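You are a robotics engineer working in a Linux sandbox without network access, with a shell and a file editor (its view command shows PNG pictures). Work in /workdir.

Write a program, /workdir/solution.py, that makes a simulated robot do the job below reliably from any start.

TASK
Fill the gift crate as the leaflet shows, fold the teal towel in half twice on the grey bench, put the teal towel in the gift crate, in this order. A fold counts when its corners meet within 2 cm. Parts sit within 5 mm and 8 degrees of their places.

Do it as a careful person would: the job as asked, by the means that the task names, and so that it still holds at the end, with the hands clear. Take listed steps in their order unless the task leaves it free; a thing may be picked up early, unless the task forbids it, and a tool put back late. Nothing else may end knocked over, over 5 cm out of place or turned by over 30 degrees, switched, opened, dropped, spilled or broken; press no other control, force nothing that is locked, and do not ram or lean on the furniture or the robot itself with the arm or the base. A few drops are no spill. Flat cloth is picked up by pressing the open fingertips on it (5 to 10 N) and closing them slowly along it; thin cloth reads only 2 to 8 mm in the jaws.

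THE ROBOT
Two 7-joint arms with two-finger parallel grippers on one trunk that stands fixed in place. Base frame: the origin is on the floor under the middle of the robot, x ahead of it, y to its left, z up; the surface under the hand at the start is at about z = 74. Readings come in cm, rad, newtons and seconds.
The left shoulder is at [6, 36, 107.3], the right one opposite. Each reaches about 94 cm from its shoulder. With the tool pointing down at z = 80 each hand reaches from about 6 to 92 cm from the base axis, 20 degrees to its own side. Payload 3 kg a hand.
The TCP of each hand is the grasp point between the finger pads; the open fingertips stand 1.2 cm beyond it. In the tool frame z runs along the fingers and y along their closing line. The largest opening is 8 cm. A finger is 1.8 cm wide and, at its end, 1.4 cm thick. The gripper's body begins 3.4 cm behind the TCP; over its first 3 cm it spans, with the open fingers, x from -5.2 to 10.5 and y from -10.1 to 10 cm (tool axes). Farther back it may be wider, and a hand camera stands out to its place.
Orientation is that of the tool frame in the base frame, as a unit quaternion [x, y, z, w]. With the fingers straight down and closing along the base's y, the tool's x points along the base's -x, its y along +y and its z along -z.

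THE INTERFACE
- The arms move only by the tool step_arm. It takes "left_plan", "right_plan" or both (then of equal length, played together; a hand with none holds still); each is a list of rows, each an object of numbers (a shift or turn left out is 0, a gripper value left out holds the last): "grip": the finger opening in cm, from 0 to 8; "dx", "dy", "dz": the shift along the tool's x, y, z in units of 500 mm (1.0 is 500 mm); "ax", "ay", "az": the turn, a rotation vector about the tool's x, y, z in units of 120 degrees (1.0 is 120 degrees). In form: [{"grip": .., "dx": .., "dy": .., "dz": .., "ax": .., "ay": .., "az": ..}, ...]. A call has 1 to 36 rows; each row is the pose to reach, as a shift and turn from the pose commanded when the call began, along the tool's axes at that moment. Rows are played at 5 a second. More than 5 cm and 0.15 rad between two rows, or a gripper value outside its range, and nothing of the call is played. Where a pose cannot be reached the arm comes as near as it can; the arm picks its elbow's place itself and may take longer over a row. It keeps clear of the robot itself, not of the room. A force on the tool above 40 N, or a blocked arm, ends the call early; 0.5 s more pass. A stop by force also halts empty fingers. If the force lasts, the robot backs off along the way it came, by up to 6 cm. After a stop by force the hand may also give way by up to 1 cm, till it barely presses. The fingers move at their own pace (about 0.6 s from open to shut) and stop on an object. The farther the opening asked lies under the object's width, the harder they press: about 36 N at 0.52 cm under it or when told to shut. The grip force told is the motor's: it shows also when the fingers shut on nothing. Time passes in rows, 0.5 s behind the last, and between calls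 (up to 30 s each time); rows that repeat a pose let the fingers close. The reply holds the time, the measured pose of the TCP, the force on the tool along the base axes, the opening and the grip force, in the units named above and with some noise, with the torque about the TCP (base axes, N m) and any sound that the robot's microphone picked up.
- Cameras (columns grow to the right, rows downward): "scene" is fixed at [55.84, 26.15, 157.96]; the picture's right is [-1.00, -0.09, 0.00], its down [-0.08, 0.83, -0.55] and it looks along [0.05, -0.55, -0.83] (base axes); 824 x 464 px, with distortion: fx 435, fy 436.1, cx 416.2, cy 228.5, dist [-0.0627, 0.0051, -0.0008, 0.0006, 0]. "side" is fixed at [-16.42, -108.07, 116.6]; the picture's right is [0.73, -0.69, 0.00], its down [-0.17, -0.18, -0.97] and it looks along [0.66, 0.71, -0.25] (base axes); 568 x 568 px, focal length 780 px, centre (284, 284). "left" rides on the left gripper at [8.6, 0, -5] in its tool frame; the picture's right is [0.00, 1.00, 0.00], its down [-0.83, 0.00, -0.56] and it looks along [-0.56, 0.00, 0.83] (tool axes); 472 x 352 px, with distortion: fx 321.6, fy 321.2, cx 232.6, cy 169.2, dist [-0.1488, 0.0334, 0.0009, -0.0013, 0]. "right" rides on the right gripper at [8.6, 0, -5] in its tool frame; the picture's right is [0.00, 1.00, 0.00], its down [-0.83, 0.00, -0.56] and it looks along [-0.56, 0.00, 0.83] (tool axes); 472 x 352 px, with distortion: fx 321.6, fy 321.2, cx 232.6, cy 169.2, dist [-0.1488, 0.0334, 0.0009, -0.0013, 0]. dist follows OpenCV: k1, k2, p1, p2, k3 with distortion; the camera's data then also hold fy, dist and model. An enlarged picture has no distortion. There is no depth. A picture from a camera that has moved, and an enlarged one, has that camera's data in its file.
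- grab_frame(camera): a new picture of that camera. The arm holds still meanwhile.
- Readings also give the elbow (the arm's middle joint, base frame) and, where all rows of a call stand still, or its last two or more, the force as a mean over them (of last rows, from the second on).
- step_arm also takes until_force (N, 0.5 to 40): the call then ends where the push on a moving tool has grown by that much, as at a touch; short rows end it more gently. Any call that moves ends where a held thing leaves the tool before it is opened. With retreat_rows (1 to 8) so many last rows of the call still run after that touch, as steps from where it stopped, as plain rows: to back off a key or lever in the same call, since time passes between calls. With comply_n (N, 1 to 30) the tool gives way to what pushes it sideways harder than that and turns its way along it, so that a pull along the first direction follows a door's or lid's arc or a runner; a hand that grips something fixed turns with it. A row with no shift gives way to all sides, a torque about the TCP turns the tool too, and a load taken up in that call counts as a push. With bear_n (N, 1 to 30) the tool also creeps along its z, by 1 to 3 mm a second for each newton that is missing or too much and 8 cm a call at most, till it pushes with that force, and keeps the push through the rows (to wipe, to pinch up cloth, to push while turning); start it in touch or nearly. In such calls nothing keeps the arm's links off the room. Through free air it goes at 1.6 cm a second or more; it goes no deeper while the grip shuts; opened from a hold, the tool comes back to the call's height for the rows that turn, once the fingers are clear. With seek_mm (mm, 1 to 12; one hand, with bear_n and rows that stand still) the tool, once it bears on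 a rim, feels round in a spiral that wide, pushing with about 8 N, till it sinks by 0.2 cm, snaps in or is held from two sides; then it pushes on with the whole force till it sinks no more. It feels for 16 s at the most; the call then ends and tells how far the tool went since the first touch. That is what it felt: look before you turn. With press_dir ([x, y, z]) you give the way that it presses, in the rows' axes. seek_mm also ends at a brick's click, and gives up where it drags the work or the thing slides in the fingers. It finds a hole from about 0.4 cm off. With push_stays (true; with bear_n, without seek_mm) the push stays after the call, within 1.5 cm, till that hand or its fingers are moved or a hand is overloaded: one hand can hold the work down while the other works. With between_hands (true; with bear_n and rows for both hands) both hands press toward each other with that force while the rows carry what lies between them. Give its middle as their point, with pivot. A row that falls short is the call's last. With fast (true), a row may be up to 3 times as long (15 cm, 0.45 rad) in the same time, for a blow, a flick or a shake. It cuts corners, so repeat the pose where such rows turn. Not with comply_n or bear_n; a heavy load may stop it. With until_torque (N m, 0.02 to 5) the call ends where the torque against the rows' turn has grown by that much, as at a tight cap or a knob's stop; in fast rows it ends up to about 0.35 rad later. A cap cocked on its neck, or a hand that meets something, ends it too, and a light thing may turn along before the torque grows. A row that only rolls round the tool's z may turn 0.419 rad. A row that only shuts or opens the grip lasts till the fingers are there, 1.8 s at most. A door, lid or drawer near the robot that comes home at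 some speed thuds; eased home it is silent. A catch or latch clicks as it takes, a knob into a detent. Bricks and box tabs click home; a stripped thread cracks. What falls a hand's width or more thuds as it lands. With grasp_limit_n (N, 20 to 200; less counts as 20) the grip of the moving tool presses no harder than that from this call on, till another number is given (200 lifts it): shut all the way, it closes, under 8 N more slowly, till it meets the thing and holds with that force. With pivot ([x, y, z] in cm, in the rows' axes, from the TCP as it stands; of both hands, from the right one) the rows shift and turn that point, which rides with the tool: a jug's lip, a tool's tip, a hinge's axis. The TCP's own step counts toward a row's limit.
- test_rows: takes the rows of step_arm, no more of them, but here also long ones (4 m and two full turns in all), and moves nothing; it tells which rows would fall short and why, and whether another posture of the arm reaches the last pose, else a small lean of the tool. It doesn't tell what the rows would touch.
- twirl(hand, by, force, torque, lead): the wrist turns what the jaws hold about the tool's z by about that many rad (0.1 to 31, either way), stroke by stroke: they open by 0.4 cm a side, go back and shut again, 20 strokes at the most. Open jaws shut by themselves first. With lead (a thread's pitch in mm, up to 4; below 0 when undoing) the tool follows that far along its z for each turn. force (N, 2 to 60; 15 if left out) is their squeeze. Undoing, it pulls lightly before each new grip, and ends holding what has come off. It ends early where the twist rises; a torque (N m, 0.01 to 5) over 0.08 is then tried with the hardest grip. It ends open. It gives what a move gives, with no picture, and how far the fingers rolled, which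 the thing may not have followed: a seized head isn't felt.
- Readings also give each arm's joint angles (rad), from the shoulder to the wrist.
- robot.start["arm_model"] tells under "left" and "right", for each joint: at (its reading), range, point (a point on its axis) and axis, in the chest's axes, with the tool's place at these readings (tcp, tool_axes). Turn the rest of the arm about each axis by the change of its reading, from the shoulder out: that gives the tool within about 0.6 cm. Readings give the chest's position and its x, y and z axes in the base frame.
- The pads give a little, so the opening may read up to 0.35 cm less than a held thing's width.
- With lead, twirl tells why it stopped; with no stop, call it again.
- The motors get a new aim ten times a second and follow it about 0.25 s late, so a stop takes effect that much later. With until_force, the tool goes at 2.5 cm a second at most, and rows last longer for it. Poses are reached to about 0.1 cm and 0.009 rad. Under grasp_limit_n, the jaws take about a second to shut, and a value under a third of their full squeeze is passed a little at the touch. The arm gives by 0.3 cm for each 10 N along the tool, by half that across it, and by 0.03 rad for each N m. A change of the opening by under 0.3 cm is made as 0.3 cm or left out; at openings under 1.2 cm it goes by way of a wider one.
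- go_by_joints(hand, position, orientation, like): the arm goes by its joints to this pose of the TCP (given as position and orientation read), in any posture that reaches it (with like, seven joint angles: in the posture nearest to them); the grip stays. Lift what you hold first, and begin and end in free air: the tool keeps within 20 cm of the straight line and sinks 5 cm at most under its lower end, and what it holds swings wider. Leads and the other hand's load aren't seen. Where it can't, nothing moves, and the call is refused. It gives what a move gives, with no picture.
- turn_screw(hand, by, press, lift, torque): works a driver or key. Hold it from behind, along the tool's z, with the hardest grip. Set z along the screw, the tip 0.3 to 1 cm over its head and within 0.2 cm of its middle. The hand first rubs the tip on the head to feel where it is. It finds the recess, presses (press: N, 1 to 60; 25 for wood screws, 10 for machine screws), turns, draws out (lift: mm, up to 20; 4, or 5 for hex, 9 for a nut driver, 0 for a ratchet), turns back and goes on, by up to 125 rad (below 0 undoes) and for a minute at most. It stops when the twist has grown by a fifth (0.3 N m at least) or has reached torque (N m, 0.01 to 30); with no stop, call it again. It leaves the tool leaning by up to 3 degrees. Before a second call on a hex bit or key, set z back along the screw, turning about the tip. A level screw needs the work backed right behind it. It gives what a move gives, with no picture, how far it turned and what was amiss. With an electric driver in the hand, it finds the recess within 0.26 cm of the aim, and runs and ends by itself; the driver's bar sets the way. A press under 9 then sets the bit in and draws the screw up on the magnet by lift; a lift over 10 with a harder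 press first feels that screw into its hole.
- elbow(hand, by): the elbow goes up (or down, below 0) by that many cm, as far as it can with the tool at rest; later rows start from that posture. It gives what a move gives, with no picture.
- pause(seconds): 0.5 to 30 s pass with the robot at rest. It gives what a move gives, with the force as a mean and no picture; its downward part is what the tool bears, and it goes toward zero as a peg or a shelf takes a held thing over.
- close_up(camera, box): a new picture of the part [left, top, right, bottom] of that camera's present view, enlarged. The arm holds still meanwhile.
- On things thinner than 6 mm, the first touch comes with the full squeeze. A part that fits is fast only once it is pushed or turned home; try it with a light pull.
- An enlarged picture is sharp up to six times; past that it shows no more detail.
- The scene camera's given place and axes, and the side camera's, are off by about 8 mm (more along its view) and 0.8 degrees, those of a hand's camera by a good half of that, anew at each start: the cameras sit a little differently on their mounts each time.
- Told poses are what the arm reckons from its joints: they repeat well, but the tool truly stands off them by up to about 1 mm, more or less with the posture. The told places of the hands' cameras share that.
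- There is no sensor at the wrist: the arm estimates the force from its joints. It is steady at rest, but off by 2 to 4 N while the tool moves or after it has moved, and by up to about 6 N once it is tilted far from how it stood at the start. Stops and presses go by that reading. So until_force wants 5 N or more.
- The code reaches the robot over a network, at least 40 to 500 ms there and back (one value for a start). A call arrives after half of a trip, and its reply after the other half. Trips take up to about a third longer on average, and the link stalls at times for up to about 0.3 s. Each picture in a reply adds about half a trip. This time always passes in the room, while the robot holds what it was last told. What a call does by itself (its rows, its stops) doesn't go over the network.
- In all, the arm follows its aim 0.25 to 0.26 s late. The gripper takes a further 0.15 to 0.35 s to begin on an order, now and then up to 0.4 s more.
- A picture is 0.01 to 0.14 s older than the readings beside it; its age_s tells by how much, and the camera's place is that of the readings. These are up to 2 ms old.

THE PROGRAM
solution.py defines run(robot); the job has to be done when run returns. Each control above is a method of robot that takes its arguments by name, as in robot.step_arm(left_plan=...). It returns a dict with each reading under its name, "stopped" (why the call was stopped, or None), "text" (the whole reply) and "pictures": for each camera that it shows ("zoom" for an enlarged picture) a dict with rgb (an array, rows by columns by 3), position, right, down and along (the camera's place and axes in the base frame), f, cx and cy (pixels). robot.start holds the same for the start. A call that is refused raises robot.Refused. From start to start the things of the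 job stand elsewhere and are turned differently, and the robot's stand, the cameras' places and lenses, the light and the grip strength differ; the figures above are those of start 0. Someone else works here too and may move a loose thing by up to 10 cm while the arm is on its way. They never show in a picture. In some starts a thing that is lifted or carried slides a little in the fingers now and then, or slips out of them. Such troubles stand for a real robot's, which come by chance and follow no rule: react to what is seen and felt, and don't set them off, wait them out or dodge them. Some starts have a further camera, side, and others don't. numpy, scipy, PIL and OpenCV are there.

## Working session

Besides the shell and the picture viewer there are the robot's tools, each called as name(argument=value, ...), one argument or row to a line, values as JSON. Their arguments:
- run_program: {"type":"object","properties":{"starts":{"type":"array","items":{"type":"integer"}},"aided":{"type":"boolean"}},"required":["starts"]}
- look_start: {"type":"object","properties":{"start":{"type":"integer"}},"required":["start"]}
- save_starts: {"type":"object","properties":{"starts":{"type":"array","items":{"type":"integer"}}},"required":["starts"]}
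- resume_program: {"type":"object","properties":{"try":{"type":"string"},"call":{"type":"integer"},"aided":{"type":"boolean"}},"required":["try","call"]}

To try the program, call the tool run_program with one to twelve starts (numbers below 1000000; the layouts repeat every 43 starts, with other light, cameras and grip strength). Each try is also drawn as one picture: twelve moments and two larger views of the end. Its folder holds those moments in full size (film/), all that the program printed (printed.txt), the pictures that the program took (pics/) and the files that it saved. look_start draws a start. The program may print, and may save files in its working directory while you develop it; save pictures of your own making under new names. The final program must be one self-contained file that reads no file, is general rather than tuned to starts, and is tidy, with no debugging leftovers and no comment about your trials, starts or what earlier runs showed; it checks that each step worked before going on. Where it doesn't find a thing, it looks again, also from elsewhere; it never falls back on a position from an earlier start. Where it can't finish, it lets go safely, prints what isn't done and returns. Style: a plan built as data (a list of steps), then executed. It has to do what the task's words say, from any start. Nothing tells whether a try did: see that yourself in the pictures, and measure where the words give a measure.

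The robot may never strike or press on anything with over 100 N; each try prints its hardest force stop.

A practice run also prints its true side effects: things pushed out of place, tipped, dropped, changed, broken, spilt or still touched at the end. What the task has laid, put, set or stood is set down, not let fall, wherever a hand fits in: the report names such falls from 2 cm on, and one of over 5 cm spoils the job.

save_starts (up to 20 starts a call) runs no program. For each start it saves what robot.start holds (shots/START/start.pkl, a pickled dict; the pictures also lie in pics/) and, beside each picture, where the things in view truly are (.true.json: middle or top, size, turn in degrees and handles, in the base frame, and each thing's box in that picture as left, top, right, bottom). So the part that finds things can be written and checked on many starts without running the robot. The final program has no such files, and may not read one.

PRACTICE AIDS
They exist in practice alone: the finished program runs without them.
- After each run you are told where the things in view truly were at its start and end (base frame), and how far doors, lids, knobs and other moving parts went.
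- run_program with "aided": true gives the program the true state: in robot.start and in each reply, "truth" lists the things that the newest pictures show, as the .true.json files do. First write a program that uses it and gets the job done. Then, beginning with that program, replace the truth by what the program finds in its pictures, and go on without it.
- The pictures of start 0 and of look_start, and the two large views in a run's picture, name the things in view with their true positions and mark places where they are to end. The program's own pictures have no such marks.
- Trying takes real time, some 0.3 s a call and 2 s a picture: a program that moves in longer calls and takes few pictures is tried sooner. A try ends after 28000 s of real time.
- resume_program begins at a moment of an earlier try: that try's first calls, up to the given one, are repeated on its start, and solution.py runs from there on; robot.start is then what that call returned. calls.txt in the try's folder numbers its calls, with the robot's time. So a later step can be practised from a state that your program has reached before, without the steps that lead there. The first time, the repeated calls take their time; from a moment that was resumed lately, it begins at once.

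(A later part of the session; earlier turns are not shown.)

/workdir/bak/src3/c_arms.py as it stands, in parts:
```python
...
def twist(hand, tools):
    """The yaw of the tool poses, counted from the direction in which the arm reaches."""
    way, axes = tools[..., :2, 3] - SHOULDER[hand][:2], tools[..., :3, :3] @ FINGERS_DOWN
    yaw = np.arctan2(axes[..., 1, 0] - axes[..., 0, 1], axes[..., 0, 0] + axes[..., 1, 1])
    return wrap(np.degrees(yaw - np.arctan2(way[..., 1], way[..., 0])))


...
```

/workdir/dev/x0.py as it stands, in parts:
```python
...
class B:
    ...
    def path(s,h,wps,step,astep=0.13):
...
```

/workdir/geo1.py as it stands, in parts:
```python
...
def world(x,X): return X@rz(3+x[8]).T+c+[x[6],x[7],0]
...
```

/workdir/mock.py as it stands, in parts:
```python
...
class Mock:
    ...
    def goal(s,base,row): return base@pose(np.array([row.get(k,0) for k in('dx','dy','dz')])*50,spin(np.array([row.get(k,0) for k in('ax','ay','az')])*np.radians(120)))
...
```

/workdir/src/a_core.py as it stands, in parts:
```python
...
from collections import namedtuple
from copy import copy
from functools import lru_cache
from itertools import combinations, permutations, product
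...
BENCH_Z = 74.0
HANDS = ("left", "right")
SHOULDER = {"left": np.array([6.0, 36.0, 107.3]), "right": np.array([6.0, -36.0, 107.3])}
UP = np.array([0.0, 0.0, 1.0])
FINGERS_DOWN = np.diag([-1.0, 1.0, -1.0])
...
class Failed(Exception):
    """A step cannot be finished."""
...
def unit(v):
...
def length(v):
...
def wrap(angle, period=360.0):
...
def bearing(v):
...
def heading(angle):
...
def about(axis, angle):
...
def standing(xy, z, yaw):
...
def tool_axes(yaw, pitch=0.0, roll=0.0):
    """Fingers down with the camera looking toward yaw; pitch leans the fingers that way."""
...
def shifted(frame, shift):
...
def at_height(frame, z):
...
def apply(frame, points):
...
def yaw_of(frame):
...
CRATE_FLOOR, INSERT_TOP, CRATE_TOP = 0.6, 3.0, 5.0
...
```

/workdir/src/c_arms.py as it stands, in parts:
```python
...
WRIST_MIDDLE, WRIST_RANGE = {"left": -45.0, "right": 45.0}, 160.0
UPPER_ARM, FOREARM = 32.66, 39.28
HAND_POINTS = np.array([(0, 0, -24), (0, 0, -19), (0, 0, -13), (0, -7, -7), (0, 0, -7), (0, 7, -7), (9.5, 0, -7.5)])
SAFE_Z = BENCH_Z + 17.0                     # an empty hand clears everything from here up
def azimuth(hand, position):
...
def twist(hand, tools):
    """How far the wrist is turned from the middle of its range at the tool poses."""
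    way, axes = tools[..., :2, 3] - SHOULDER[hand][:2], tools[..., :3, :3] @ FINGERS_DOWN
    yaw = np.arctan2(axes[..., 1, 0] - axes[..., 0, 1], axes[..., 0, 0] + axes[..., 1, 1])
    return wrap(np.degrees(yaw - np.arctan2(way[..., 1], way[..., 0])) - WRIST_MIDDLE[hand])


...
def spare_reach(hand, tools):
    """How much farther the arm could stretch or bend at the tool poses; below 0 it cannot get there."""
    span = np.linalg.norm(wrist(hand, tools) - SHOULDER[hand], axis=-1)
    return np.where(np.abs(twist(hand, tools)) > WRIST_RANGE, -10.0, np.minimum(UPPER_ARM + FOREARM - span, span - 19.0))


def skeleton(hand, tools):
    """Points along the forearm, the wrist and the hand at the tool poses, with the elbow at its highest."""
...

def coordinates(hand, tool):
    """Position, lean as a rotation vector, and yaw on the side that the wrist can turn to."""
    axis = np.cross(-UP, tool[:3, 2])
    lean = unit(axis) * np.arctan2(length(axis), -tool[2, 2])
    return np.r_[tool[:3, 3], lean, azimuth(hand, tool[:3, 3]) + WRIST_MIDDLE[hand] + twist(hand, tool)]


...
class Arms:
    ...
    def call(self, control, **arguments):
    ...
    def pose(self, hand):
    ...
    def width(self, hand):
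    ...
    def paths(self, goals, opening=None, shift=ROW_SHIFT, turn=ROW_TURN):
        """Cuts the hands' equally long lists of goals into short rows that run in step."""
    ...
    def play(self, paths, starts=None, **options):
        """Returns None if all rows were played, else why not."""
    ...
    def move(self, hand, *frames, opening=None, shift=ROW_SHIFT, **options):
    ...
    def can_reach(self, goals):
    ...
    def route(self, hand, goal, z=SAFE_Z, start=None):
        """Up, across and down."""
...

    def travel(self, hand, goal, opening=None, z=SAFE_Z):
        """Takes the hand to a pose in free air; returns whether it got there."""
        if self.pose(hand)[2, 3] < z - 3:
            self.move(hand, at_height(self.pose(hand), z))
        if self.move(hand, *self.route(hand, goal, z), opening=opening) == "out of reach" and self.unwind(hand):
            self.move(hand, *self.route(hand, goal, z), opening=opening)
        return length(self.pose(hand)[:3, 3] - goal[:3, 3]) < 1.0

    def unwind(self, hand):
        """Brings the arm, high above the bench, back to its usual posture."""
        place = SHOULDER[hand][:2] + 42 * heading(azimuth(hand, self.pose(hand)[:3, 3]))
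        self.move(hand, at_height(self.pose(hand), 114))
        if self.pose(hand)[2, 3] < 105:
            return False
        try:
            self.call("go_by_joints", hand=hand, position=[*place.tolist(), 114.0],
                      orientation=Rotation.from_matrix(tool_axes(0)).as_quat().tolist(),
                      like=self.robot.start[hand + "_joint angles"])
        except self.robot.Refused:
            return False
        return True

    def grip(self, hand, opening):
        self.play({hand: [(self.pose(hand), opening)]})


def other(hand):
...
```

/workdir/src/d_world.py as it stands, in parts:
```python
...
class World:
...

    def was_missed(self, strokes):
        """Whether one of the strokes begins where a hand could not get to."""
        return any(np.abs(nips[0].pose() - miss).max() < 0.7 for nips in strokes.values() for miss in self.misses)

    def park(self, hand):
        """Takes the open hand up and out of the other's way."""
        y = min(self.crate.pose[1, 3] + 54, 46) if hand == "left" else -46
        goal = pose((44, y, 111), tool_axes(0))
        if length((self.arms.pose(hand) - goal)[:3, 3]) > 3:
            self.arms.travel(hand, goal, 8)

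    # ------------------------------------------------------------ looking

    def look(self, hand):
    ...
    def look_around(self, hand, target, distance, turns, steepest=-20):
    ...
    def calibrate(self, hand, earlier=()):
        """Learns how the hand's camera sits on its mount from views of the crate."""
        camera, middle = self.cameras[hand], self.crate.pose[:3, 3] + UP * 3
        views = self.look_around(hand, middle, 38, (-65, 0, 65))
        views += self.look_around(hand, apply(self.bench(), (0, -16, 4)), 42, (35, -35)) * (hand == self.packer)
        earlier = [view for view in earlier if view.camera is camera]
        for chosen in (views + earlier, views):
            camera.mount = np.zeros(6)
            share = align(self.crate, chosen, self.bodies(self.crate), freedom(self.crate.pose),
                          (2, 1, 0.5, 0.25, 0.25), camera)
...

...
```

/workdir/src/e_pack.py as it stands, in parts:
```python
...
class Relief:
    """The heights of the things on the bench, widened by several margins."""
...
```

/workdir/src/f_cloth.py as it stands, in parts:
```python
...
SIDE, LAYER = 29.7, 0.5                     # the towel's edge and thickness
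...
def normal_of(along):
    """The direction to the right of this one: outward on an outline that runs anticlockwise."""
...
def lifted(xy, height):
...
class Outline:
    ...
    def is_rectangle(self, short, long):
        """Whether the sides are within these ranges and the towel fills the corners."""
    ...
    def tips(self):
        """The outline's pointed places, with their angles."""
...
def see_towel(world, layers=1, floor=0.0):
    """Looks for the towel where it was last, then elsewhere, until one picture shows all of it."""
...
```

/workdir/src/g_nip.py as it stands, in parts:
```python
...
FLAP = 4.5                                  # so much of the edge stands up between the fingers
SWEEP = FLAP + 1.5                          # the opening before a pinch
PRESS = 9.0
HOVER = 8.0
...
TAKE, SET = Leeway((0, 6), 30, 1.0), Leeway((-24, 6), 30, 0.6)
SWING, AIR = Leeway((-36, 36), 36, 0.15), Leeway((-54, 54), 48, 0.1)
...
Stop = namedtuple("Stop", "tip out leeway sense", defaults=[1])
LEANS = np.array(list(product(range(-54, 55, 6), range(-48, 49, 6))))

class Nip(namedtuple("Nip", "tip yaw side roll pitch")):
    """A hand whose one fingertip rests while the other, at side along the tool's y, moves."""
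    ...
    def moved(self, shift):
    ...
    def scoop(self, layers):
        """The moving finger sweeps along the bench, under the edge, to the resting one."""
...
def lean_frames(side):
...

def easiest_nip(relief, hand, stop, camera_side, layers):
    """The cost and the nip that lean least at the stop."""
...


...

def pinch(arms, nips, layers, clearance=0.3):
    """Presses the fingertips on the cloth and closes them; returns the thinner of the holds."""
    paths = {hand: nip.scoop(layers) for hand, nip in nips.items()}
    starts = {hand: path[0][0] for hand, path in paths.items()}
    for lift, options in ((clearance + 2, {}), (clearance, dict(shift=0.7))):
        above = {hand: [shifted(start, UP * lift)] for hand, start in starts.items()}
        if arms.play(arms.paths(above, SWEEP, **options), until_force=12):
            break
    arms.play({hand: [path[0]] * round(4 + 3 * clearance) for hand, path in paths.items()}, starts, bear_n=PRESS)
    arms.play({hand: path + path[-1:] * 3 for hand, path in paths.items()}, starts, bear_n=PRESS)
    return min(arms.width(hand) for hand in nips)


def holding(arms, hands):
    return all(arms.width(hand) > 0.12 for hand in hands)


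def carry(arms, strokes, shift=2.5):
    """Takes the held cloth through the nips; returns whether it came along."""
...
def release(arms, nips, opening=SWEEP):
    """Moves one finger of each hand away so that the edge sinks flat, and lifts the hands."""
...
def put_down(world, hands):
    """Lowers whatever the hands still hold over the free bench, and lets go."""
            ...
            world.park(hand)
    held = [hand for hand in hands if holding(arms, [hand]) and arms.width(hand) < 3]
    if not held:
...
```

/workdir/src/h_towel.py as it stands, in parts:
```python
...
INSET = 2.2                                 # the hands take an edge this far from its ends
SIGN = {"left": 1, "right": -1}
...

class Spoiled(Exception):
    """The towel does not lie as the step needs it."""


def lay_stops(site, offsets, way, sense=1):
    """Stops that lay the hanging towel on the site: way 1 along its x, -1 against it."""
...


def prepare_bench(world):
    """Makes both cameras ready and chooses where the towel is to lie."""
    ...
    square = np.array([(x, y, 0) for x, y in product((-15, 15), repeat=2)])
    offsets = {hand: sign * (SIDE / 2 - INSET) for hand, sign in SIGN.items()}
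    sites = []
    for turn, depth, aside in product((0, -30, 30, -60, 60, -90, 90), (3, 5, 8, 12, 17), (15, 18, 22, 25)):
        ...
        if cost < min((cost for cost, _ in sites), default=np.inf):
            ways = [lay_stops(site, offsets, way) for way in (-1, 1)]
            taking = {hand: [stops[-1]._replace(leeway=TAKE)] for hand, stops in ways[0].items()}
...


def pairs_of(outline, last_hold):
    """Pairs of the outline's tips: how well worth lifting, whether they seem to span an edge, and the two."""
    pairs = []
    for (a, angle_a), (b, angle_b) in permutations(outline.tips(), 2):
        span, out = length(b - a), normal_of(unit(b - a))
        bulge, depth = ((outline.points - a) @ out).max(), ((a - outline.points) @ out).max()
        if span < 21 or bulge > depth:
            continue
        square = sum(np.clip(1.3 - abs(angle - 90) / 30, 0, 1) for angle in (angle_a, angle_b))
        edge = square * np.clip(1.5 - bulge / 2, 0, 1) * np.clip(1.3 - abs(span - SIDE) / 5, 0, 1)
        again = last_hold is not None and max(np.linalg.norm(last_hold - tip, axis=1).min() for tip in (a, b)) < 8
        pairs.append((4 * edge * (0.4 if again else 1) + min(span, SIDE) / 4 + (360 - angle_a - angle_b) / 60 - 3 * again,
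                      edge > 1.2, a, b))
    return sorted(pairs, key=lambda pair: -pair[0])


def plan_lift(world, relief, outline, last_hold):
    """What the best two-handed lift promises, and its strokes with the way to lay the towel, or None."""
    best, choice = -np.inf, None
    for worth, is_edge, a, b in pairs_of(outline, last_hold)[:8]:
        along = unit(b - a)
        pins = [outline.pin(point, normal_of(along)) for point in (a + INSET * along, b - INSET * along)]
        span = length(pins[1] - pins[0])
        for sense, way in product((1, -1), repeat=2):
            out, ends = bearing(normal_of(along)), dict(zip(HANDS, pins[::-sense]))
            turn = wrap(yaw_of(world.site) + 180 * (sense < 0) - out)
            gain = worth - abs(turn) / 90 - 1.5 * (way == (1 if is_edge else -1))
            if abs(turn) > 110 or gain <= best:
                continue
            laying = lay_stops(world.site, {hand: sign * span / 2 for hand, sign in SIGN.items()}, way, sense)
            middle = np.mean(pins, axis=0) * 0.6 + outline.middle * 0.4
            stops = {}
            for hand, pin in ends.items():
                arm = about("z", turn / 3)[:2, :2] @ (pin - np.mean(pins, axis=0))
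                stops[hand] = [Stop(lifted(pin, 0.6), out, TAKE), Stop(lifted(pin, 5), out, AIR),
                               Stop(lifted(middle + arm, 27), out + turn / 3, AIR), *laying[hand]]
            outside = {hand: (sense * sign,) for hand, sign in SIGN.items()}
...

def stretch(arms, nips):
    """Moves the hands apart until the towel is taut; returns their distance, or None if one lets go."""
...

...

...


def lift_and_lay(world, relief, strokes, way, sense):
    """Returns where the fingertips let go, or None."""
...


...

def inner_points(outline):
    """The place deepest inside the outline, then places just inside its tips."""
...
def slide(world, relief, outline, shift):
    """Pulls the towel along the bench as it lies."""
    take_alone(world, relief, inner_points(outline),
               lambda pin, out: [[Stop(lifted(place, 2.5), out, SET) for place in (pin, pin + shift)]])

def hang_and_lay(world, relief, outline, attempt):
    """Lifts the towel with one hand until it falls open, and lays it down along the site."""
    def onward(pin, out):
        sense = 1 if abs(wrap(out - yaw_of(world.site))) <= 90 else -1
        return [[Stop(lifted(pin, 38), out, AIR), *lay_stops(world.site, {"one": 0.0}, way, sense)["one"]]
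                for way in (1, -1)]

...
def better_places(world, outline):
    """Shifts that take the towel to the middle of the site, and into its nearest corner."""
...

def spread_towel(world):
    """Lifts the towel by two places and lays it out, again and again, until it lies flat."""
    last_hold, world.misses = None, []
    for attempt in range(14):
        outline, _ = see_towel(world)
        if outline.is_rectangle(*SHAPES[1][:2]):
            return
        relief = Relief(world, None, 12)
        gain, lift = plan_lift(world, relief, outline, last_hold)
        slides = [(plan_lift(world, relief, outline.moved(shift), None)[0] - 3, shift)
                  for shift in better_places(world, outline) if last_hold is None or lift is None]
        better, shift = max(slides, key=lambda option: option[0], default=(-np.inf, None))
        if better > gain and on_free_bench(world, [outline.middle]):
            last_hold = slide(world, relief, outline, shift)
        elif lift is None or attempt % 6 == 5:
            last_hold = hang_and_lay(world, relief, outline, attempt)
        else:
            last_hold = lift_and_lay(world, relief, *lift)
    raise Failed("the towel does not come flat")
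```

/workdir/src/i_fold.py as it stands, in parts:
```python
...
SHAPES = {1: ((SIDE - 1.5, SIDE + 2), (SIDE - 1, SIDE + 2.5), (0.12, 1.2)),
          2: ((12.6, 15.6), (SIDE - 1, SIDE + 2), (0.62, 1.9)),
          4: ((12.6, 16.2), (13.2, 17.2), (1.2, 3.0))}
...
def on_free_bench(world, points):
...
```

View /workdir/v/a.png

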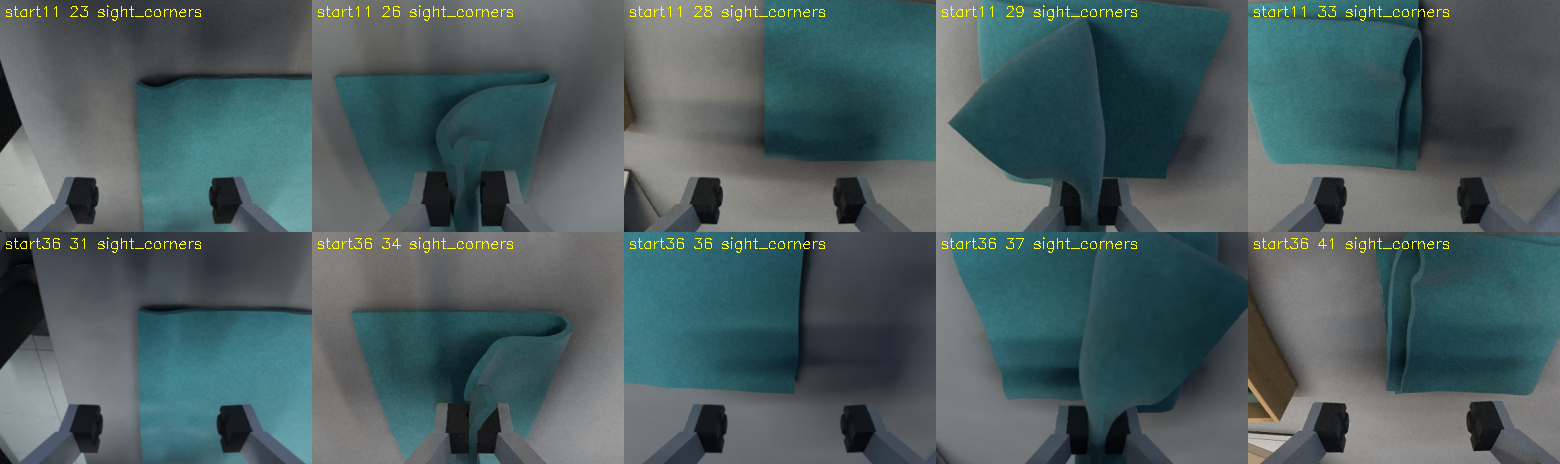

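```bash
cd /workdir && sed -n 1,125p src/e_pack.py; grep -n "misses\|travel(\|can_reach" src/e_pack.py
```

```text
# ---------------------------------------------------------------- planning grasps

Grip = namedtuple("Grip", "width holds costs")                  # holds: tool poses in the part's frame
Station = namedtuple("Station", "frames costs extra_opening")   # poses that the part may have
Move = namedtuple("Move", "cost width hold start goal direct", defaults=[None] * 5)
PICK_PLAY, RELEASE_PLAY = 1.2, 0.7          # how much wider than the part the fingers open
DROPS = (0.0, 0.4, 0.8, 1.15)               # where the fingers do not fit, the pocket guides the last bit
MOST_LEAN = 62.0


class Relief:
    """The heights of the things on the bench, widened by several margins."""

    CELL, SPAN, MARGINS = 0.15, 51.0, (1, 3, 6, 40)

    def __init__(self, world, but, aside=-12):
        bodies, centre = [*world.bodies(but), world.leaflet()], apply(world.bench(), (0, aside, 0))
        self.corner = centre[:2] - self.SPAN
        steps = np.arange(0, 2 * self.SPAN, self.CELL)
        grid = np.stack(np.meshgrid(steps, steps, [BENCH_Z], indexing="ij"), -1).reshape(-1, 3) + (*self.corner, 0)
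        eye = np.append(centre[:2], 1e5)
        rays = unit(grid - eye)
        heights = (eye[2] + cast(bodies, eye, rays)[0] * rays[:, 2]).reshape(len(steps), -1).astype(np.float32)
        kernels = [cv2.getStructuringElement(cv2.MORPH_ELLIPSE, (2 * m + 1, 2 * m + 1)) for m in self.MARGINS]
        self.maps = np.array([cv2.dilate(heights, kernel) for kernel in kernels])

    def gaps(self, points, margin):
        """How high the points are above the map with this number."""
        cells = np.clip((points[..., :2] - self.corner) / self.CELL + 0.5, 0, self.maps.shape[1] - 1).astype(np.int32)
        return points[..., 2] - self.maps[margin][cells[..., 0], cells[..., 1]]

    def crowding(self, tools, opening):
        """The cost of how near the hand comes to things at the tool poses."""
        skin = hand_skin(opening)
        points, finger = apply_each(tools, skin), skin[:, 2] > -3.39
        near = self.gaps(points, 1)
        blocked = np.minimum(self.gaps(points[:, finger], 0).min(1), near[:, ~finger].min(1)) < -0.02
        return np.where(blocked, np.inf, 1.0 * (near.min(1) < 0.25) + 0.4 * (self.gaps(points, 2).min(1) < 0.55))


def faces_of(part):
    """The pairs of faces that the pads can press: frame (closing along y), width, half sizes, cost."""
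    (thick, wide, _), tall = part.half, part.height / 2
    if len(part.solids) > 1:
        return [(pose(UP * 3.3), 3.2, 0.25, 3.1, 0.0), (pose(UP * 8.0), 2.2, 0.25, 0.8, 0.3)]
    middle = pose(UP * tall)
    if part.round:
        faces, end = [(middle, 2 * wide, 0.25, tall, 0.0)], (0.8 * wide, 0.8 * wide)
    else:
        faces, end = [(middle, 2 * wide, thick, tall, 0.25 * (thick > 0.5)),
                      (middle @ pose(axes=about("z", 90)), 2 * thick, wide, tall, 1.0 * (thick < 0.5))], (thick, wide)
    if part.height < 7:
        faces += [(middle @ pose(axes=about("x", way)), part.height, *end, 0.0) for way in (-90, 90)]
    return faces


@lru_cache(None)
def grips_of(name):
    """All ways to have the part between the pads; deep holds with much contact are cheap."""
    pad = np.array(list(product(np.linspace(-0.9, 0.9, 13), [0], np.linspace(-0.8, TIP, 14))))
    grips = []
    for frame, width, across, along, cost in faces_of(Body(name, PARTS[name].solids)):
        sideways = [u * side for u in (0.35, 0.7, 1.05, 1.35, 2.0) for side in (-1, 1) if u < across + 1.25]
        holds, costs = [], []
        for pitch, u in product(range(-180, 180, 9), [0.0, *sideways]):
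            ring = np.array([pose((u, 0, v), tool_axes(0, pitch)) for v in np.arange(along + 0.3, -along - 0.4, -0.3)])
            x, _, z = np.moveaxis(apply_each(ring, pad), -1, 0)
            touch = (np.abs(x) <= across) & (np.abs(z) <= along)
            depth = np.minimum(along - np.where(touch, z, 9).min(1), along + np.where(touch, z, -9).max(1))
            contact = touch.mean(1) / min(1, across / 0.9)
            firm = (contact > 0.08) & (depth > min(0.9, along))
            if PARTS[name].solids[0].round:
                beside = np.abs(z) <= along
                firm &= (np.where(beside, x, 9).min(1) < -0.5) & (np.where(beside, x, -9).max(1) > 0.5)
            total = cost + 0.5 * np.maximum(3 - depth, 0) ** 2 + 0.15 * np.maximum(4.3 - depth, 0) + 0.4 * abs(u)
            holds.append(frame @ ring[firm])
            costs.append((total + 3 * np.maximum(0.6 - contact, 0))[firm])
        grips.append(Grip(width, np.vstack(holds), np.concatenate(costs)))
    return grips


def posture_costs(world, relief, tools):
    """The cost of leaning, twisting and stretching the arm for the tool poses."""
    hand, costs = world.packer, np.full(tools.shape[:-2], np.inf)
    usable = (-tools[..., 2, 2] > np.cos(np.radians(MOST_LEAN))) & (np.abs(tools[..., 2, 1]) < 0.4)
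    tools = tools[usable]
    lean = np.degrees(np.arccos(np.clip(-tools[:, 2, 2], -1, 1)))
    spare = np.minimum(spare_reach(hand, tools), spare_reach(hand, pose(UP * 9) @ tools))
    cost = (lean / 55) ** 2 + lean / 120 + (twist(hand, tools) / 150) ** 2 + np.maximum(2 - spare, 0) / 3
    cost += 5 * np.abs(tools[:, 2, 1])
    for miss in world.misses:
        off = np.abs(tools - miss)
        cost += 2.0 * (off[:, :3, :3].max((1, 2)) < 0.25) * (off[:, :3, 3].max(1) < 2.5)
    costs[usable] = np.where((spare > 0.6) & (relief.gaps(wrist(hand, tools), 3) > 7.5), cost, np.inf)
    return costs


def cheapest_move(world, relief, part, grips, stations):
    """The hold that serves all the stations best, with the part's pose at the first and the last."""
    best, shape = Move(np.inf), part.at(np.eye(4))
    sway = max(length(station.frames[0, :2, 2]) for station in stations)
    for grip in grips:
        level = np.all([np.abs(grip.holds[:, :3, 1] @ s.frames[:, 2, :3].T).min(1) < 0.4 for s in stations], axis=0)
        holds = grip.holds[level]
        prices = grip.costs[level] + 0.4 * sway * np.abs(holds[:, 2, 3] - part.height / 2)
        tables = [posture_costs(world, relief, s.frames @ holds[:, None]) + s.costs for s in stations]
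        bounds = prices + sum(table.min(1) for table in tables)
        skin = hand_skin(grip.width + 0.55)
        skin = skin[(np.abs(skin[:, 1]) < 5) & (skin[:, 2] > -11)]
        order = np.argsort(bounds)
        for batch in np.array_split(order, len(order) // 16 + 1):
            batch = batch[bounds[batch] < best.cost - 0.02]
            if not len(batch):
                break
            fits = shape.distance(apply_each(holds[batch], skin)).min(1) > 0.25
            totals, choices = np.where(fits | (len(stations) == 1 == len(holds)), prices[batch], np.inf), []
            for station, table in zip(stations, tables):
                costs = table[batch]
                row, column = np.nonzero(costs + totals[:, None] < best.cost)
                opening = min(8.0, grip.width + station.extra_opening)
                costs[row, column] += relief.crowding(station.frames[column] @ holds[batch][row], opening)
                totals = totals + costs.min(1)
                choices.append(station.frames[costs.argmin(1)])
            k = totals.argmin()
            if totals[k] < best.cost:
91:    for miss in world.misses:
226:    if not arms.travel(hand, shifted(tools[0], UP * LOOK_HEIGHT), opening):
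227:        world.misses.append(tools[0])
236:        if not arms.can_reach({hand: frames}):
237:            world.misses.append(tool)
246:    world.misses.append(tools[0])
347:    part, world.misses = world.parts[name], []
```

```bash
cd /workdir && python - <<'E'
def sub(p,*pairs):
    s=open(p).read()
    for a,b in pairs:
        if isinstance(a,tuple):
            i=s.index(a[0]); j=s.index(a[1],i) if a[1] else len(s); s=s[:i]+b+s[j:]
        else:
            assert s.count(a)==1,(p,a,s.count(a)); s=s.replace(a,b)
    open(p,'w').write(s)
open('ed.py','w').write('''def sub(p,*pairs):
    s=open(p).read()
    for a,b in pairs:
        if isinstance(a,tuple):
            i=s.index(a[0]); j=s.index(a[1],i) if a[1] else len(s); s=s[:i]+b+s[j:]
        else:
            assert s.count(a)==1,(p,a,s.count(a)); s=s.replace(a,b)
    open(p,'w').write(s)
''')
sub('src/c_arms.py',
 ('"""How far the wrist is turned from the middle of its range at the tool poses."""','"""The yaw of the tool poses, counted from the direction in which the arm reaches."""'),
 ("way[..., 0])) - WRIST_MIDDLE[hand])","way[..., 0])) - WRIST_MIDDLE[hand]) + WRIST_MIDDLE[hand]"),
 ("    return np.where(np.abs(twist(hand, tools)) > WRIST_RANGE, -10.0, np.minimum(UPPER_ARM + FOREARM - span, span - 19.0))",
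  "    turnable = np.abs(twist(hand, tools) - WRIST_MIDDLE[hand]) < WRIST_RANGE\n    return np.where(turnable, np.minimum(UPPER_ARM + FOREARM - span, span - 19.0), -10.0)"),
 (" + WRIST_MIDDLE[hand] + twist(hand, tool)]"," + twist(hand, tool)]"),
 (("HAND_POINTS =","SAFE_Z"),"HAND_POINTS = np.array([(0, 0, -24), (0, 0, -19), (0, 0, -13), (0, -6, -7), (0, 6, -7), (6.5, 0, -7.5)])\n"),
 ("def coordinates(hand, tool):",'''def arm_gaps(tools):
    """How far the arms keep apart, for each pair of the left and the right hand's tool poses."""
    a, b = (skeleton(hand, tools[hand]) for hand in HANDS)
    squares = (a ** 2).sum(-1)[:, :, None, None] + (b ** 2).sum(-1) - 2 * np.tensordot(a, b, (2, 2))
    return np.sqrt(np.maximum(squares.min((1, 3)), 0)) - 10.0


def coordinates(hand, tool):'''),
 (("    def travel(self","    def grip("),'''    def travel(self, hand, goal, opening=None, z=SAFE_Z):
        """Takes the empty hand to a pose in free air; returns whether it got there."""
        for _ in range(2):
            if self.pose(hand)[2, 3] < z - 3:
                self.move(hand, at_height(self.pose(hand), z))
            self.unwind(hand)
            if self.move(hand, *self.route(hand, goal, z), opening=opening) != "out of reach":
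                break
        return length(self.pose(hand)[:3, 3] - goal[:3, 3]) < 1.0

    def unwind(self, hand):
        """Brings an elbow that has swung aside back to its usual place."""
        joints = self.readings[hand + "_joint angles"]
        if abs(joints[2]) < 0.35:
            return
        if self.pose(hand)[2, 3] < SAFE_Z + 8:
            self.move(hand, at_height(self.pose(hand), SAFE_Z + 9))
        tool = self.pose(hand)
        like = [-SIGN[hand] * np.radians(azimuth(hand, tool[:3, 3])), 0.0, 0.0, *joints[3:]]
        with suppress(self.robot.Refused):
            self.call("go_by_joints", hand=hand, position=tool[:3, 3].tolist(),
                      orientation=Rotation.from_matrix(tool[:3, :3]).as_quat().tolist(), like=like)

'''))
sub('src/a_core.py',("from copy import copy\n","from contextlib import suppress\nfrom copy import copy\n"),
 ('HANDS = ("left", "right")\n','HANDS = ("left", "right")\nSIGN = {"left": 1, "right": -1}\n'))
sub('src/d_world.py',(("    def was_missed","    def park"),""),
 ('''        views = self.look_around(hand, middle, 38, (-65, 0, 65))
''','''        turns = (-65, 0, 65) if hand == self.packer else SIGN[hand] * np.array((-70, -25, 20))
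        views = self.look_around(hand, middle, 38, turns)
'''),
 ('''            self.arms.travel(hand, goal, 8)

    # ---''','''            self.arms.travel(hand, goal, 8)
            self.arms.unwind(hand)

    # ---'''))
sub('src/g_nip.py',(("def easiest_nip(","def pinch("),'''def leanings(hand, stop, camera_side):
    """The easiest nips that the arm can make at the stop: their costs, the nips and the tool poses."""
    side = camera_side * stop.sense
    yaw, (roll, pitch), leeway = stop.out - 90 * side, LEANS.T, stop.leeway
    tools = standing(stop.tip, stop.tip[2], yaw) @ lean_frames(side)
    opened = pose(np.append(heading(stop.out), 0) * SWEEP / 2 * (leeway in (TAKE, SET))) @ tools
    spare = np.minimum(spare_reach(hand, tools), spare_reach(hand, opened))
    if leeway in (TAKE, SET):
        spare = np.minimum(spare, spare_reach(hand, pose(UP * HOVER) @ opened))
    costs = leeway.price * ((roll / 14) ** 2 + (pitch / 20) ** 2) + np.maximum(2.5 - spare, 0) / 2
    costs += 0.3 * ((twist(hand, tools) - WRIST_MIDDLE[hand]) / WRIST_RANGE) ** 4
    usable = (spare > 0.7) & (roll >= leeway.rolls[0]) & (roll <= leeway.rolls[1]) & (np.abs(pitch) <= leeway.pitch)
    order = sorted(np.flatnonzero(usable), key=costs.__getitem__)[:40]
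    return costs[order], [Nip(stop.tip, yaw, side, *LEANS[k]) for k in order], tools[order]


def easiest_nips(relief, stops, camera_sides, layers):
    """The cost and a nip for each hand at its stop, such that the hands keep clear of things and of each other."""
    @lru_cache(None)
    def crowding(number, k):
        nip, taking = nips[number][k], list(stops.values())[number].leeway is TAKE
        ends = nip.scoop(layers)[::12] if taking else [(nip.pose(gap), gap) for gap in (0.0, FLAP)]
        return max(sum(relief.crowding(shifted(frame, UP * 0.6)[None], gap)[0] for frame, gap in ends) - 0.8, 0) / 2

    costs, nips, tools = zip(*(leanings(hand, stop, side) for (hand, stop), side in zip(stops.items(), camera_sides)))
    costs = sum(np.ix_(*costs))
    if len(stops) == 2 and costs.size:
        gaps = arm_gaps(dict(zip(stops, tools)))
        costs = costs + np.where(gaps > 1, np.maximum(6 - gaps, 0) * 0.7, np.inf)
    for index in np.argsort(costs, axis=None)[:12 ** len(stops)]:
        chosen = np.unravel_index(index, costs.shape)
        cost = costs[chosen] + (sum(crowding(*pair) for pair in enumerate(chosen)) if relief else 0)
        if np.isfinite(cost):
            return cost, {hand: options[k] for hand, options, k in zip(stops, nips, chosen)}
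    return np.inf, None


def plan_strokes(relief, stops, layers=1, camera_sides=None):
    """The cost and each hand's nips for its stops, with the cameras on the better sides."""
    best = np.inf, None
    for sides in [camera_sides] if camera_sides else product((1, -1), repeat=len(stops)):
        cost, strokes = 0.0, {hand: [] for hand in stops}
        for k in range(len(next(iter(stops.values())))):
            price, nips = easiest_nips(relief, at_stop(stops, k), sides, layers)
            cost += price
            if cost >= best[0] or any(k and abs(twist(hand, nip.pose()) - twist(hand, strokes[hand][-1].pose())) > 170
                                      for hand, nip in nips.items()):
                break
            for hand, nip in nips.items():
                strokes[hand].append(nip)
        else:
            best = cost, strokes
    return best


def at_stop(strokes, k):
    return {hand: nips[k] for hand, nips in strokes.items()}


def approach(arms, nips):
    """The poses by which the open hands come above the nips; two hands do their turning well apart."""
    goals = {}
    for hand, nip in nips.items():
        above = nip.pose(SWEEP, lift=HOVER)
        away = unit(nip.tip - nips[other(hand)].tip) if len(nips) == 2 else np.zeros(3)
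        nearer = unit((SHOULDER[hand] - nip.tip) * (1, 1, 0))
        goals[hand] = [at_height(shifted(above, 3 * away + 8 * nearer), SAFE_Z + 3), above]
    return goals


def choose(world, relief, options, layers=1, tested=True):
    """The cheapest of the options that the arms can follow, with its strokes and its whole cost, or None."""
    waiting, planned, tests = sorted(options, key=lambda option: option.cost), [], 0
    while (waiting or planned) and tests < 6:
        planned.sort(key=lambda option: option.cost)
        if waiting and not (planned and planned[0].cost <= waiting[0].cost):
            option = waiting.pop(0)
            cost, strokes = plan_strokes(relief, option.stops, layers)
            planned += [option._replace(cost=option.cost + cost, strokes=strokes)] * bool(strokes)
            continue
        option, tests = planned.pop(0), tests + 1
        goals = approach(world.arms, at_stop(option.strokes, 0))
        for hand, nips in option.strokes.items():
            goals[hand] += [nips[0].pose(SWEEP), *(nip.pose() for nip in nips), nips[-1].pose(SWEEP)]
        if not tested or world.arms.can_reach(goals, 1 + len(goals) % 2):
            return option
    return None


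def hover(world, nips):
    """Brings the open hands above the nips; returns whether they got there."""
    for hand in HANDS:
        if hand not in nips:
            world.park(hand)
    return not world.arms.play(world.arms.paths(approach(world.arms, nips), SWEEP))


'''),
 ("LEANS = np.array(","# A way to do a step: each hand's stops, what else belongs to it, and the nips once they are planned.\nOption = namedtuple(\"Option\", \"cost stops details strokes\", defaults=[None, None])\nLEANS = np.array("))
E
grep -n "can_reach" src/*.py
```

```text
src/c_arms.py:143:    def can_reach(self, goals):
src/e_pack.py:236:        if not arms.can_reach({hand: frames}):
src/g_nip.py:128:        if not tested or world.arms.can_reach(goals, 1 + len(goals) % 2):
```

```bash
cd /workdir && python - <<'E'
from ed import sub
sub('src/g_nip.py',(("def approach(","def choose("),'''def approach(nips):
    """The poses by which the open hands come above the nips; two hands do their turning well apart."""
    goals = {}
    for hand, nip in nips.items():
        above, back = nip.pose(SWEEP, lift=HOVER), (SHOULDER[hand] - nip.tip) * (1, 1, 0)
        aside = unit(back) * np.clip(length(back) - 66, 0, 10) + (0, 7 * SIGN[hand] * (len(nips) - 1), 0)
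        goals[hand] = [at_height(shifted(above, aside), SAFE_Z + 3), above]
    return goals


def can_follow(world, strokes):
    goals = approach(at_stop(strokes, 0))
    for hand, nips in strokes.items():
        goals[hand] += [nips[0].pose(SWEEP), *(nip.pose() for nip in nips), nips[-1].pose(SWEEP)]
    count = max(map(len, goals.values()))
    return world.arms.can_reach({hand: goals.get(hand, [world.parking(hand)] * count) for hand in HANDS})


'''),
(("        goals = approach(world.arms, at_stop(option","            return option"),"        if not tested or can_follow(world, option.strokes):\n"),
("approach(world.arms, nips)","approach(nips)"),
(("def pinch(","def holding("),'''def pinch(arms, nips, layers, clearance=0.3):
    """Presses the fingertips on the cloth and closes them; returns the widths of the holds, none if it was stopped."""
    paths = {hand: nip.scoop(layers) for hand, nip in nips.items()}
    starts = {hand: path[0][0] for hand, path in paths.items()}
    for lift, options in ((clearance + 2, {}), (clearance, dict(shift=0.7))):
        above = {hand: [shifted(start, UP * lift)] for hand, start in starts.items()}
        if arms.play(arms.paths(above, SWEEP, **options), until_force=12):
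            break
    arms.play({hand: [path[0]] * round(4 + 3 * clearance) for hand, path in paths.items()}, starts, bear_n=PRESS)
    arms.play({hand: path + path[-1:] * 3 for hand, path in paths.items()}, starts, bear_n=PRESS)
    return np.array([arms.width(hand) for hand in nips])


'''.replace(", none if it was stopped","")))
sub('src/d_world.py',(("    def park(self","    # ---"),'''    def parking(self, hand):
        return pose((46, min(self.crate.pose[1, 3] + 52, 46) if hand == "left" else -46, 111), tool_axes(0))

    def park(self, hand):
        """Takes the open hand up and out of the other's way."""
        if length((self.arms.pose(hand) - self.parking(hand))[:3, 3]) > 3:
            self.arms.travel(hand, self.parking(hand), 8)
            self.arms.unwind(hand)

'''))
sub('src/h_towel.py',
(('SIGN = {"left"','class Spoiled'),'''# Laying out: how far the fingertips have gone along, their height, and how much of the run-up is left.
LAY_PATH = ((0.0, 33.0, 1.0), (0.0, 26.5, 1.0), (4.5, 21.0, 0.4), (13.5, 12.0, 0.15), (21.0, 4.5, 0.0), (25.0, 1.0, 0.0))
RUN_UPS = (6.0, 1.0)
# A two-handed lift lays the towel along the site (way 1) or against it; sense -1 turns the held edge backward.
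Lay = namedtuple("Lay", "way sense run_up")


'''),
(("def lay_stops(","def prepare_bench"),'''def lay_stops(site, lay, span=None):
    """Stops that lay the hanging towel on the site, for two hands so far apart or for one."""
    out = yaw_of(site) + 180 * (lay.way < 0)

    def stops(y):
        return [Stop(apply(site, (lay.way * (run - share * lay.run_up - 14.6), y, z)), out, SET if z < 5 else AIR,
                     lay.sense * lay.way) for run, z, share in LAY_PATH]

    return {hand: stops(sign * span / 2) for hand, sign in SIGN.items()} if span else stops(0.0)


'''),
('''    offsets = {hand: sign * (SIDE / 2 - INSET) for hand, sign in SIGN.items()}
''',''),
("ways = [lay_stops(site, offsets, way) for way in (-1, 1)]","ways = [lay_stops(site, Lay(way, 1, 1.0), SIDE - 2 * INSET) for way in (-1, 1)]"),
(("def pairs_of(","def stretch("),'''def pairs_of(outline, last_hold):
    """Pairs of the outline's tips: how well worth lifting, whether they seem to span an edge, and the two."""
    pairs = []
    for (a, angle_a), (b, angle_b) in permutations(outline.tips(), 2):
        span, out = length(b - a), normal_of(unit(b - a))
        bulge, depth = ((outline.points - a) @ out).max(), ((a - outline.points) @ out).max()
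        if span < 17 or bulge > depth + 4:
            continue
        square = sum(np.clip(1.3 - abs(angle - 90) / 30, 0, 1) for angle in (angle_a, angle_b))
        edge = square * np.clip(1.5 - bulge / 2, 0, 1) * np.clip(1.3 - abs(span - SIDE) / 5, 0, 1)
        again = last_hold is not None and max(np.linalg.norm(last_hold - tip, axis=1).min() for tip in (a, b)) < 8
        worth = 4 * edge * (0.4 if again else 1) + min(span, SIDE) / 2.5 + (360 - angle_a - angle_b) / 60 - 3 * again
        pairs.append((worth, edge > 0.9, a, b))
    return sorted(pairs, key=lambda pair: -pair[0])


def lift_options(world, outline, last_hold):
    """The ways to lift the towel by two places and lay it on the site."""
    for worth, is_edge, a, b in pairs_of(outline, last_hold)[:8]:
        along = unit(b - a)
        pins = [outline.pin(point, normal_of(along)) for point in (a + INSET * along, b - INSET * along)]
        out, middle = bearing(normal_of(along)), np.mean(pins, axis=0)
        for lay in map(Lay._make, product((1, -1), (1, -1), RUN_UPS)):
            turn = wrap(yaw_of(world.site) + 180 * (lay.sense < 0) - out)
            if abs(turn) > 125:
                continue
            stops = lay_stops(world.site, lay, length(pins[1] - pins[0]))
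            for hand, pin in zip(HANDS, pins[::-lay.sense]):
                raised = 0.6 * middle + 0.4 * outline.middle + about("z", turn / 3)[:2, :2] @ (pin - middle)
                stops[hand][:0] = [Stop(lifted(pin, 0.6), out, TAKE), Stop(lifted(pin, 5), out, AIR),
                                   Stop(lifted(raised, 27), out + turn / 3, AIR)]
            slack = (RUN_UPS[0] - lay.run_up) * (0.4 if is_edge else 0.05)
            yield Option(abs(turn) / 90 + (0.5 if is_edge else 2.5) * (lay.way > 0) + slack - worth, stops, lay)


'''),
(("def lift_and_lay(","def inner_points("),'''def lift_and_lay(world, relief, lift):
    """Returns where the fingertips let go, or None."""
    arms, first, span = world.arms, at_stop(lift.strokes, 0), None
    if not hover(world, first):
        return None
    pinch(arms, first, 1, 1.2)
    if holding(arms, HANDS) and carry(arms, {hand: nips[1:4] for hand, nips in lift.strokes.items()}, 3.0):
        span = stretch(arms, at_stop(lift.strokes, 3))
    if span:
        _, laying = plan_strokes(relief, lay_stops(world.site, lift.details, span), 1, [nip.side for nip in first.values()])
        laying = laying or {hand: nips[3:] for hand, nips in lift.strokes.items()}
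        if carry(arms, laying, 2.0):
            release(arms, at_stop(laying, -1))
            world.towel_spot = world.site[:2, 3]
            return np.array([nips[-1].tip[:2] for nips in laying.values()])
    put_down(world, HANDS)
    return None


def take_alone(world, relief, points, onward):
    """One hand pinches the towel at the first of the points that it can, and goes on by the easiest of the ways."""
    for point in points:
        top, options = 1.0 if relief.gaps(lifted(point, 0), 2) > -0.1 else CRATE_TOP, []
        for hand, out in product(HANDS, range(0, 360, 45)):
            pin = point - heading(out) * SWEEP / 2
            options += [Option(0.0, {hand: [Stop(lifted(pin, top), out, TAKE), *stops]}) for stops in onward(pin, out)]
        chosen = choose(world, relief, options)
        if chosen and hover(world, at_stop(chosen.strokes, 0)):
            pinch(world.arms, at_stop(chosen.strokes, 0), 1, 2.0)
            if holding(world.arms, chosen.strokes) and carry(world.arms, {hand: nips[1:] for hand, nips in chosen.strokes.items()}):
                release(world.arms, at_stop(chosen.strokes, -1))
                world.towel_spot = world.site[:2, 3]
            else:
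                put_down(world, chosen.strokes)
            return
    raise Failed("the towel cannot be taken where it lies")


'''),
('''    take_alone(world, relief, inner_points(outline),
''','''    ring = outline.points - outline.points.mean(0)
    foremost = outline.points[(unit(ring) @ unit(shift)).argmax()] - 3.5 * unit(shift)
    take_alone(world, relief, [foremost, *inner_points(outline)],
'''),
('''*lay_stops(world.site, {"one": 0.0}, way, sense)["one"]]
                for way in (1, -1)]''','''*lay_stops(world.site, Lay(way, sense, RUN_UPS[1]))] for way in (1, -1)]'''),
(("def spread_towel(",None),'''def spread_towel(world):
    """Lifts the towel by two places and lays it out, again and again, until it lies flat."""
    last_hold = None
    for attempt in range(14):
        outline, _ = see_towel(world)
        if outline.is_rectangle(*SHAPES[1][:2]):
            return
        relief, options = Relief(world, None, 12), list(lift_options(world, outline, last_hold))
        for shift in better_places(world, outline) if on_free_bench(world, [outline.middle]) else ():
            options += [option._replace(cost=option.cost + 4, details=shift)
                        for option in lift_options(world, outline.moved(shift), None)]
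        lift = choose(world, relief, options)
        if lift is None or attempt % 7 == 6:
            last_hold = hang_and_lay(world, relief, outline, attempt)
        elif isinstance(lift.details, Lay):
            last_hold = lift_and_lay(world, relief, lift)
        else:
            last_hold = slide(world, relief, outline, lift.details)
    raise Failed("the towel does not come flat")


'''))
sub('src/g_nip.py',("return all(arms.width(hand) > 0.12 for hand in hands)","return all(0.12 < arms.width(hand) < 3 for hand in hands)"),
 (" and arms.width(hand) < 3]","]"))
E
```

```text
(no output)
```

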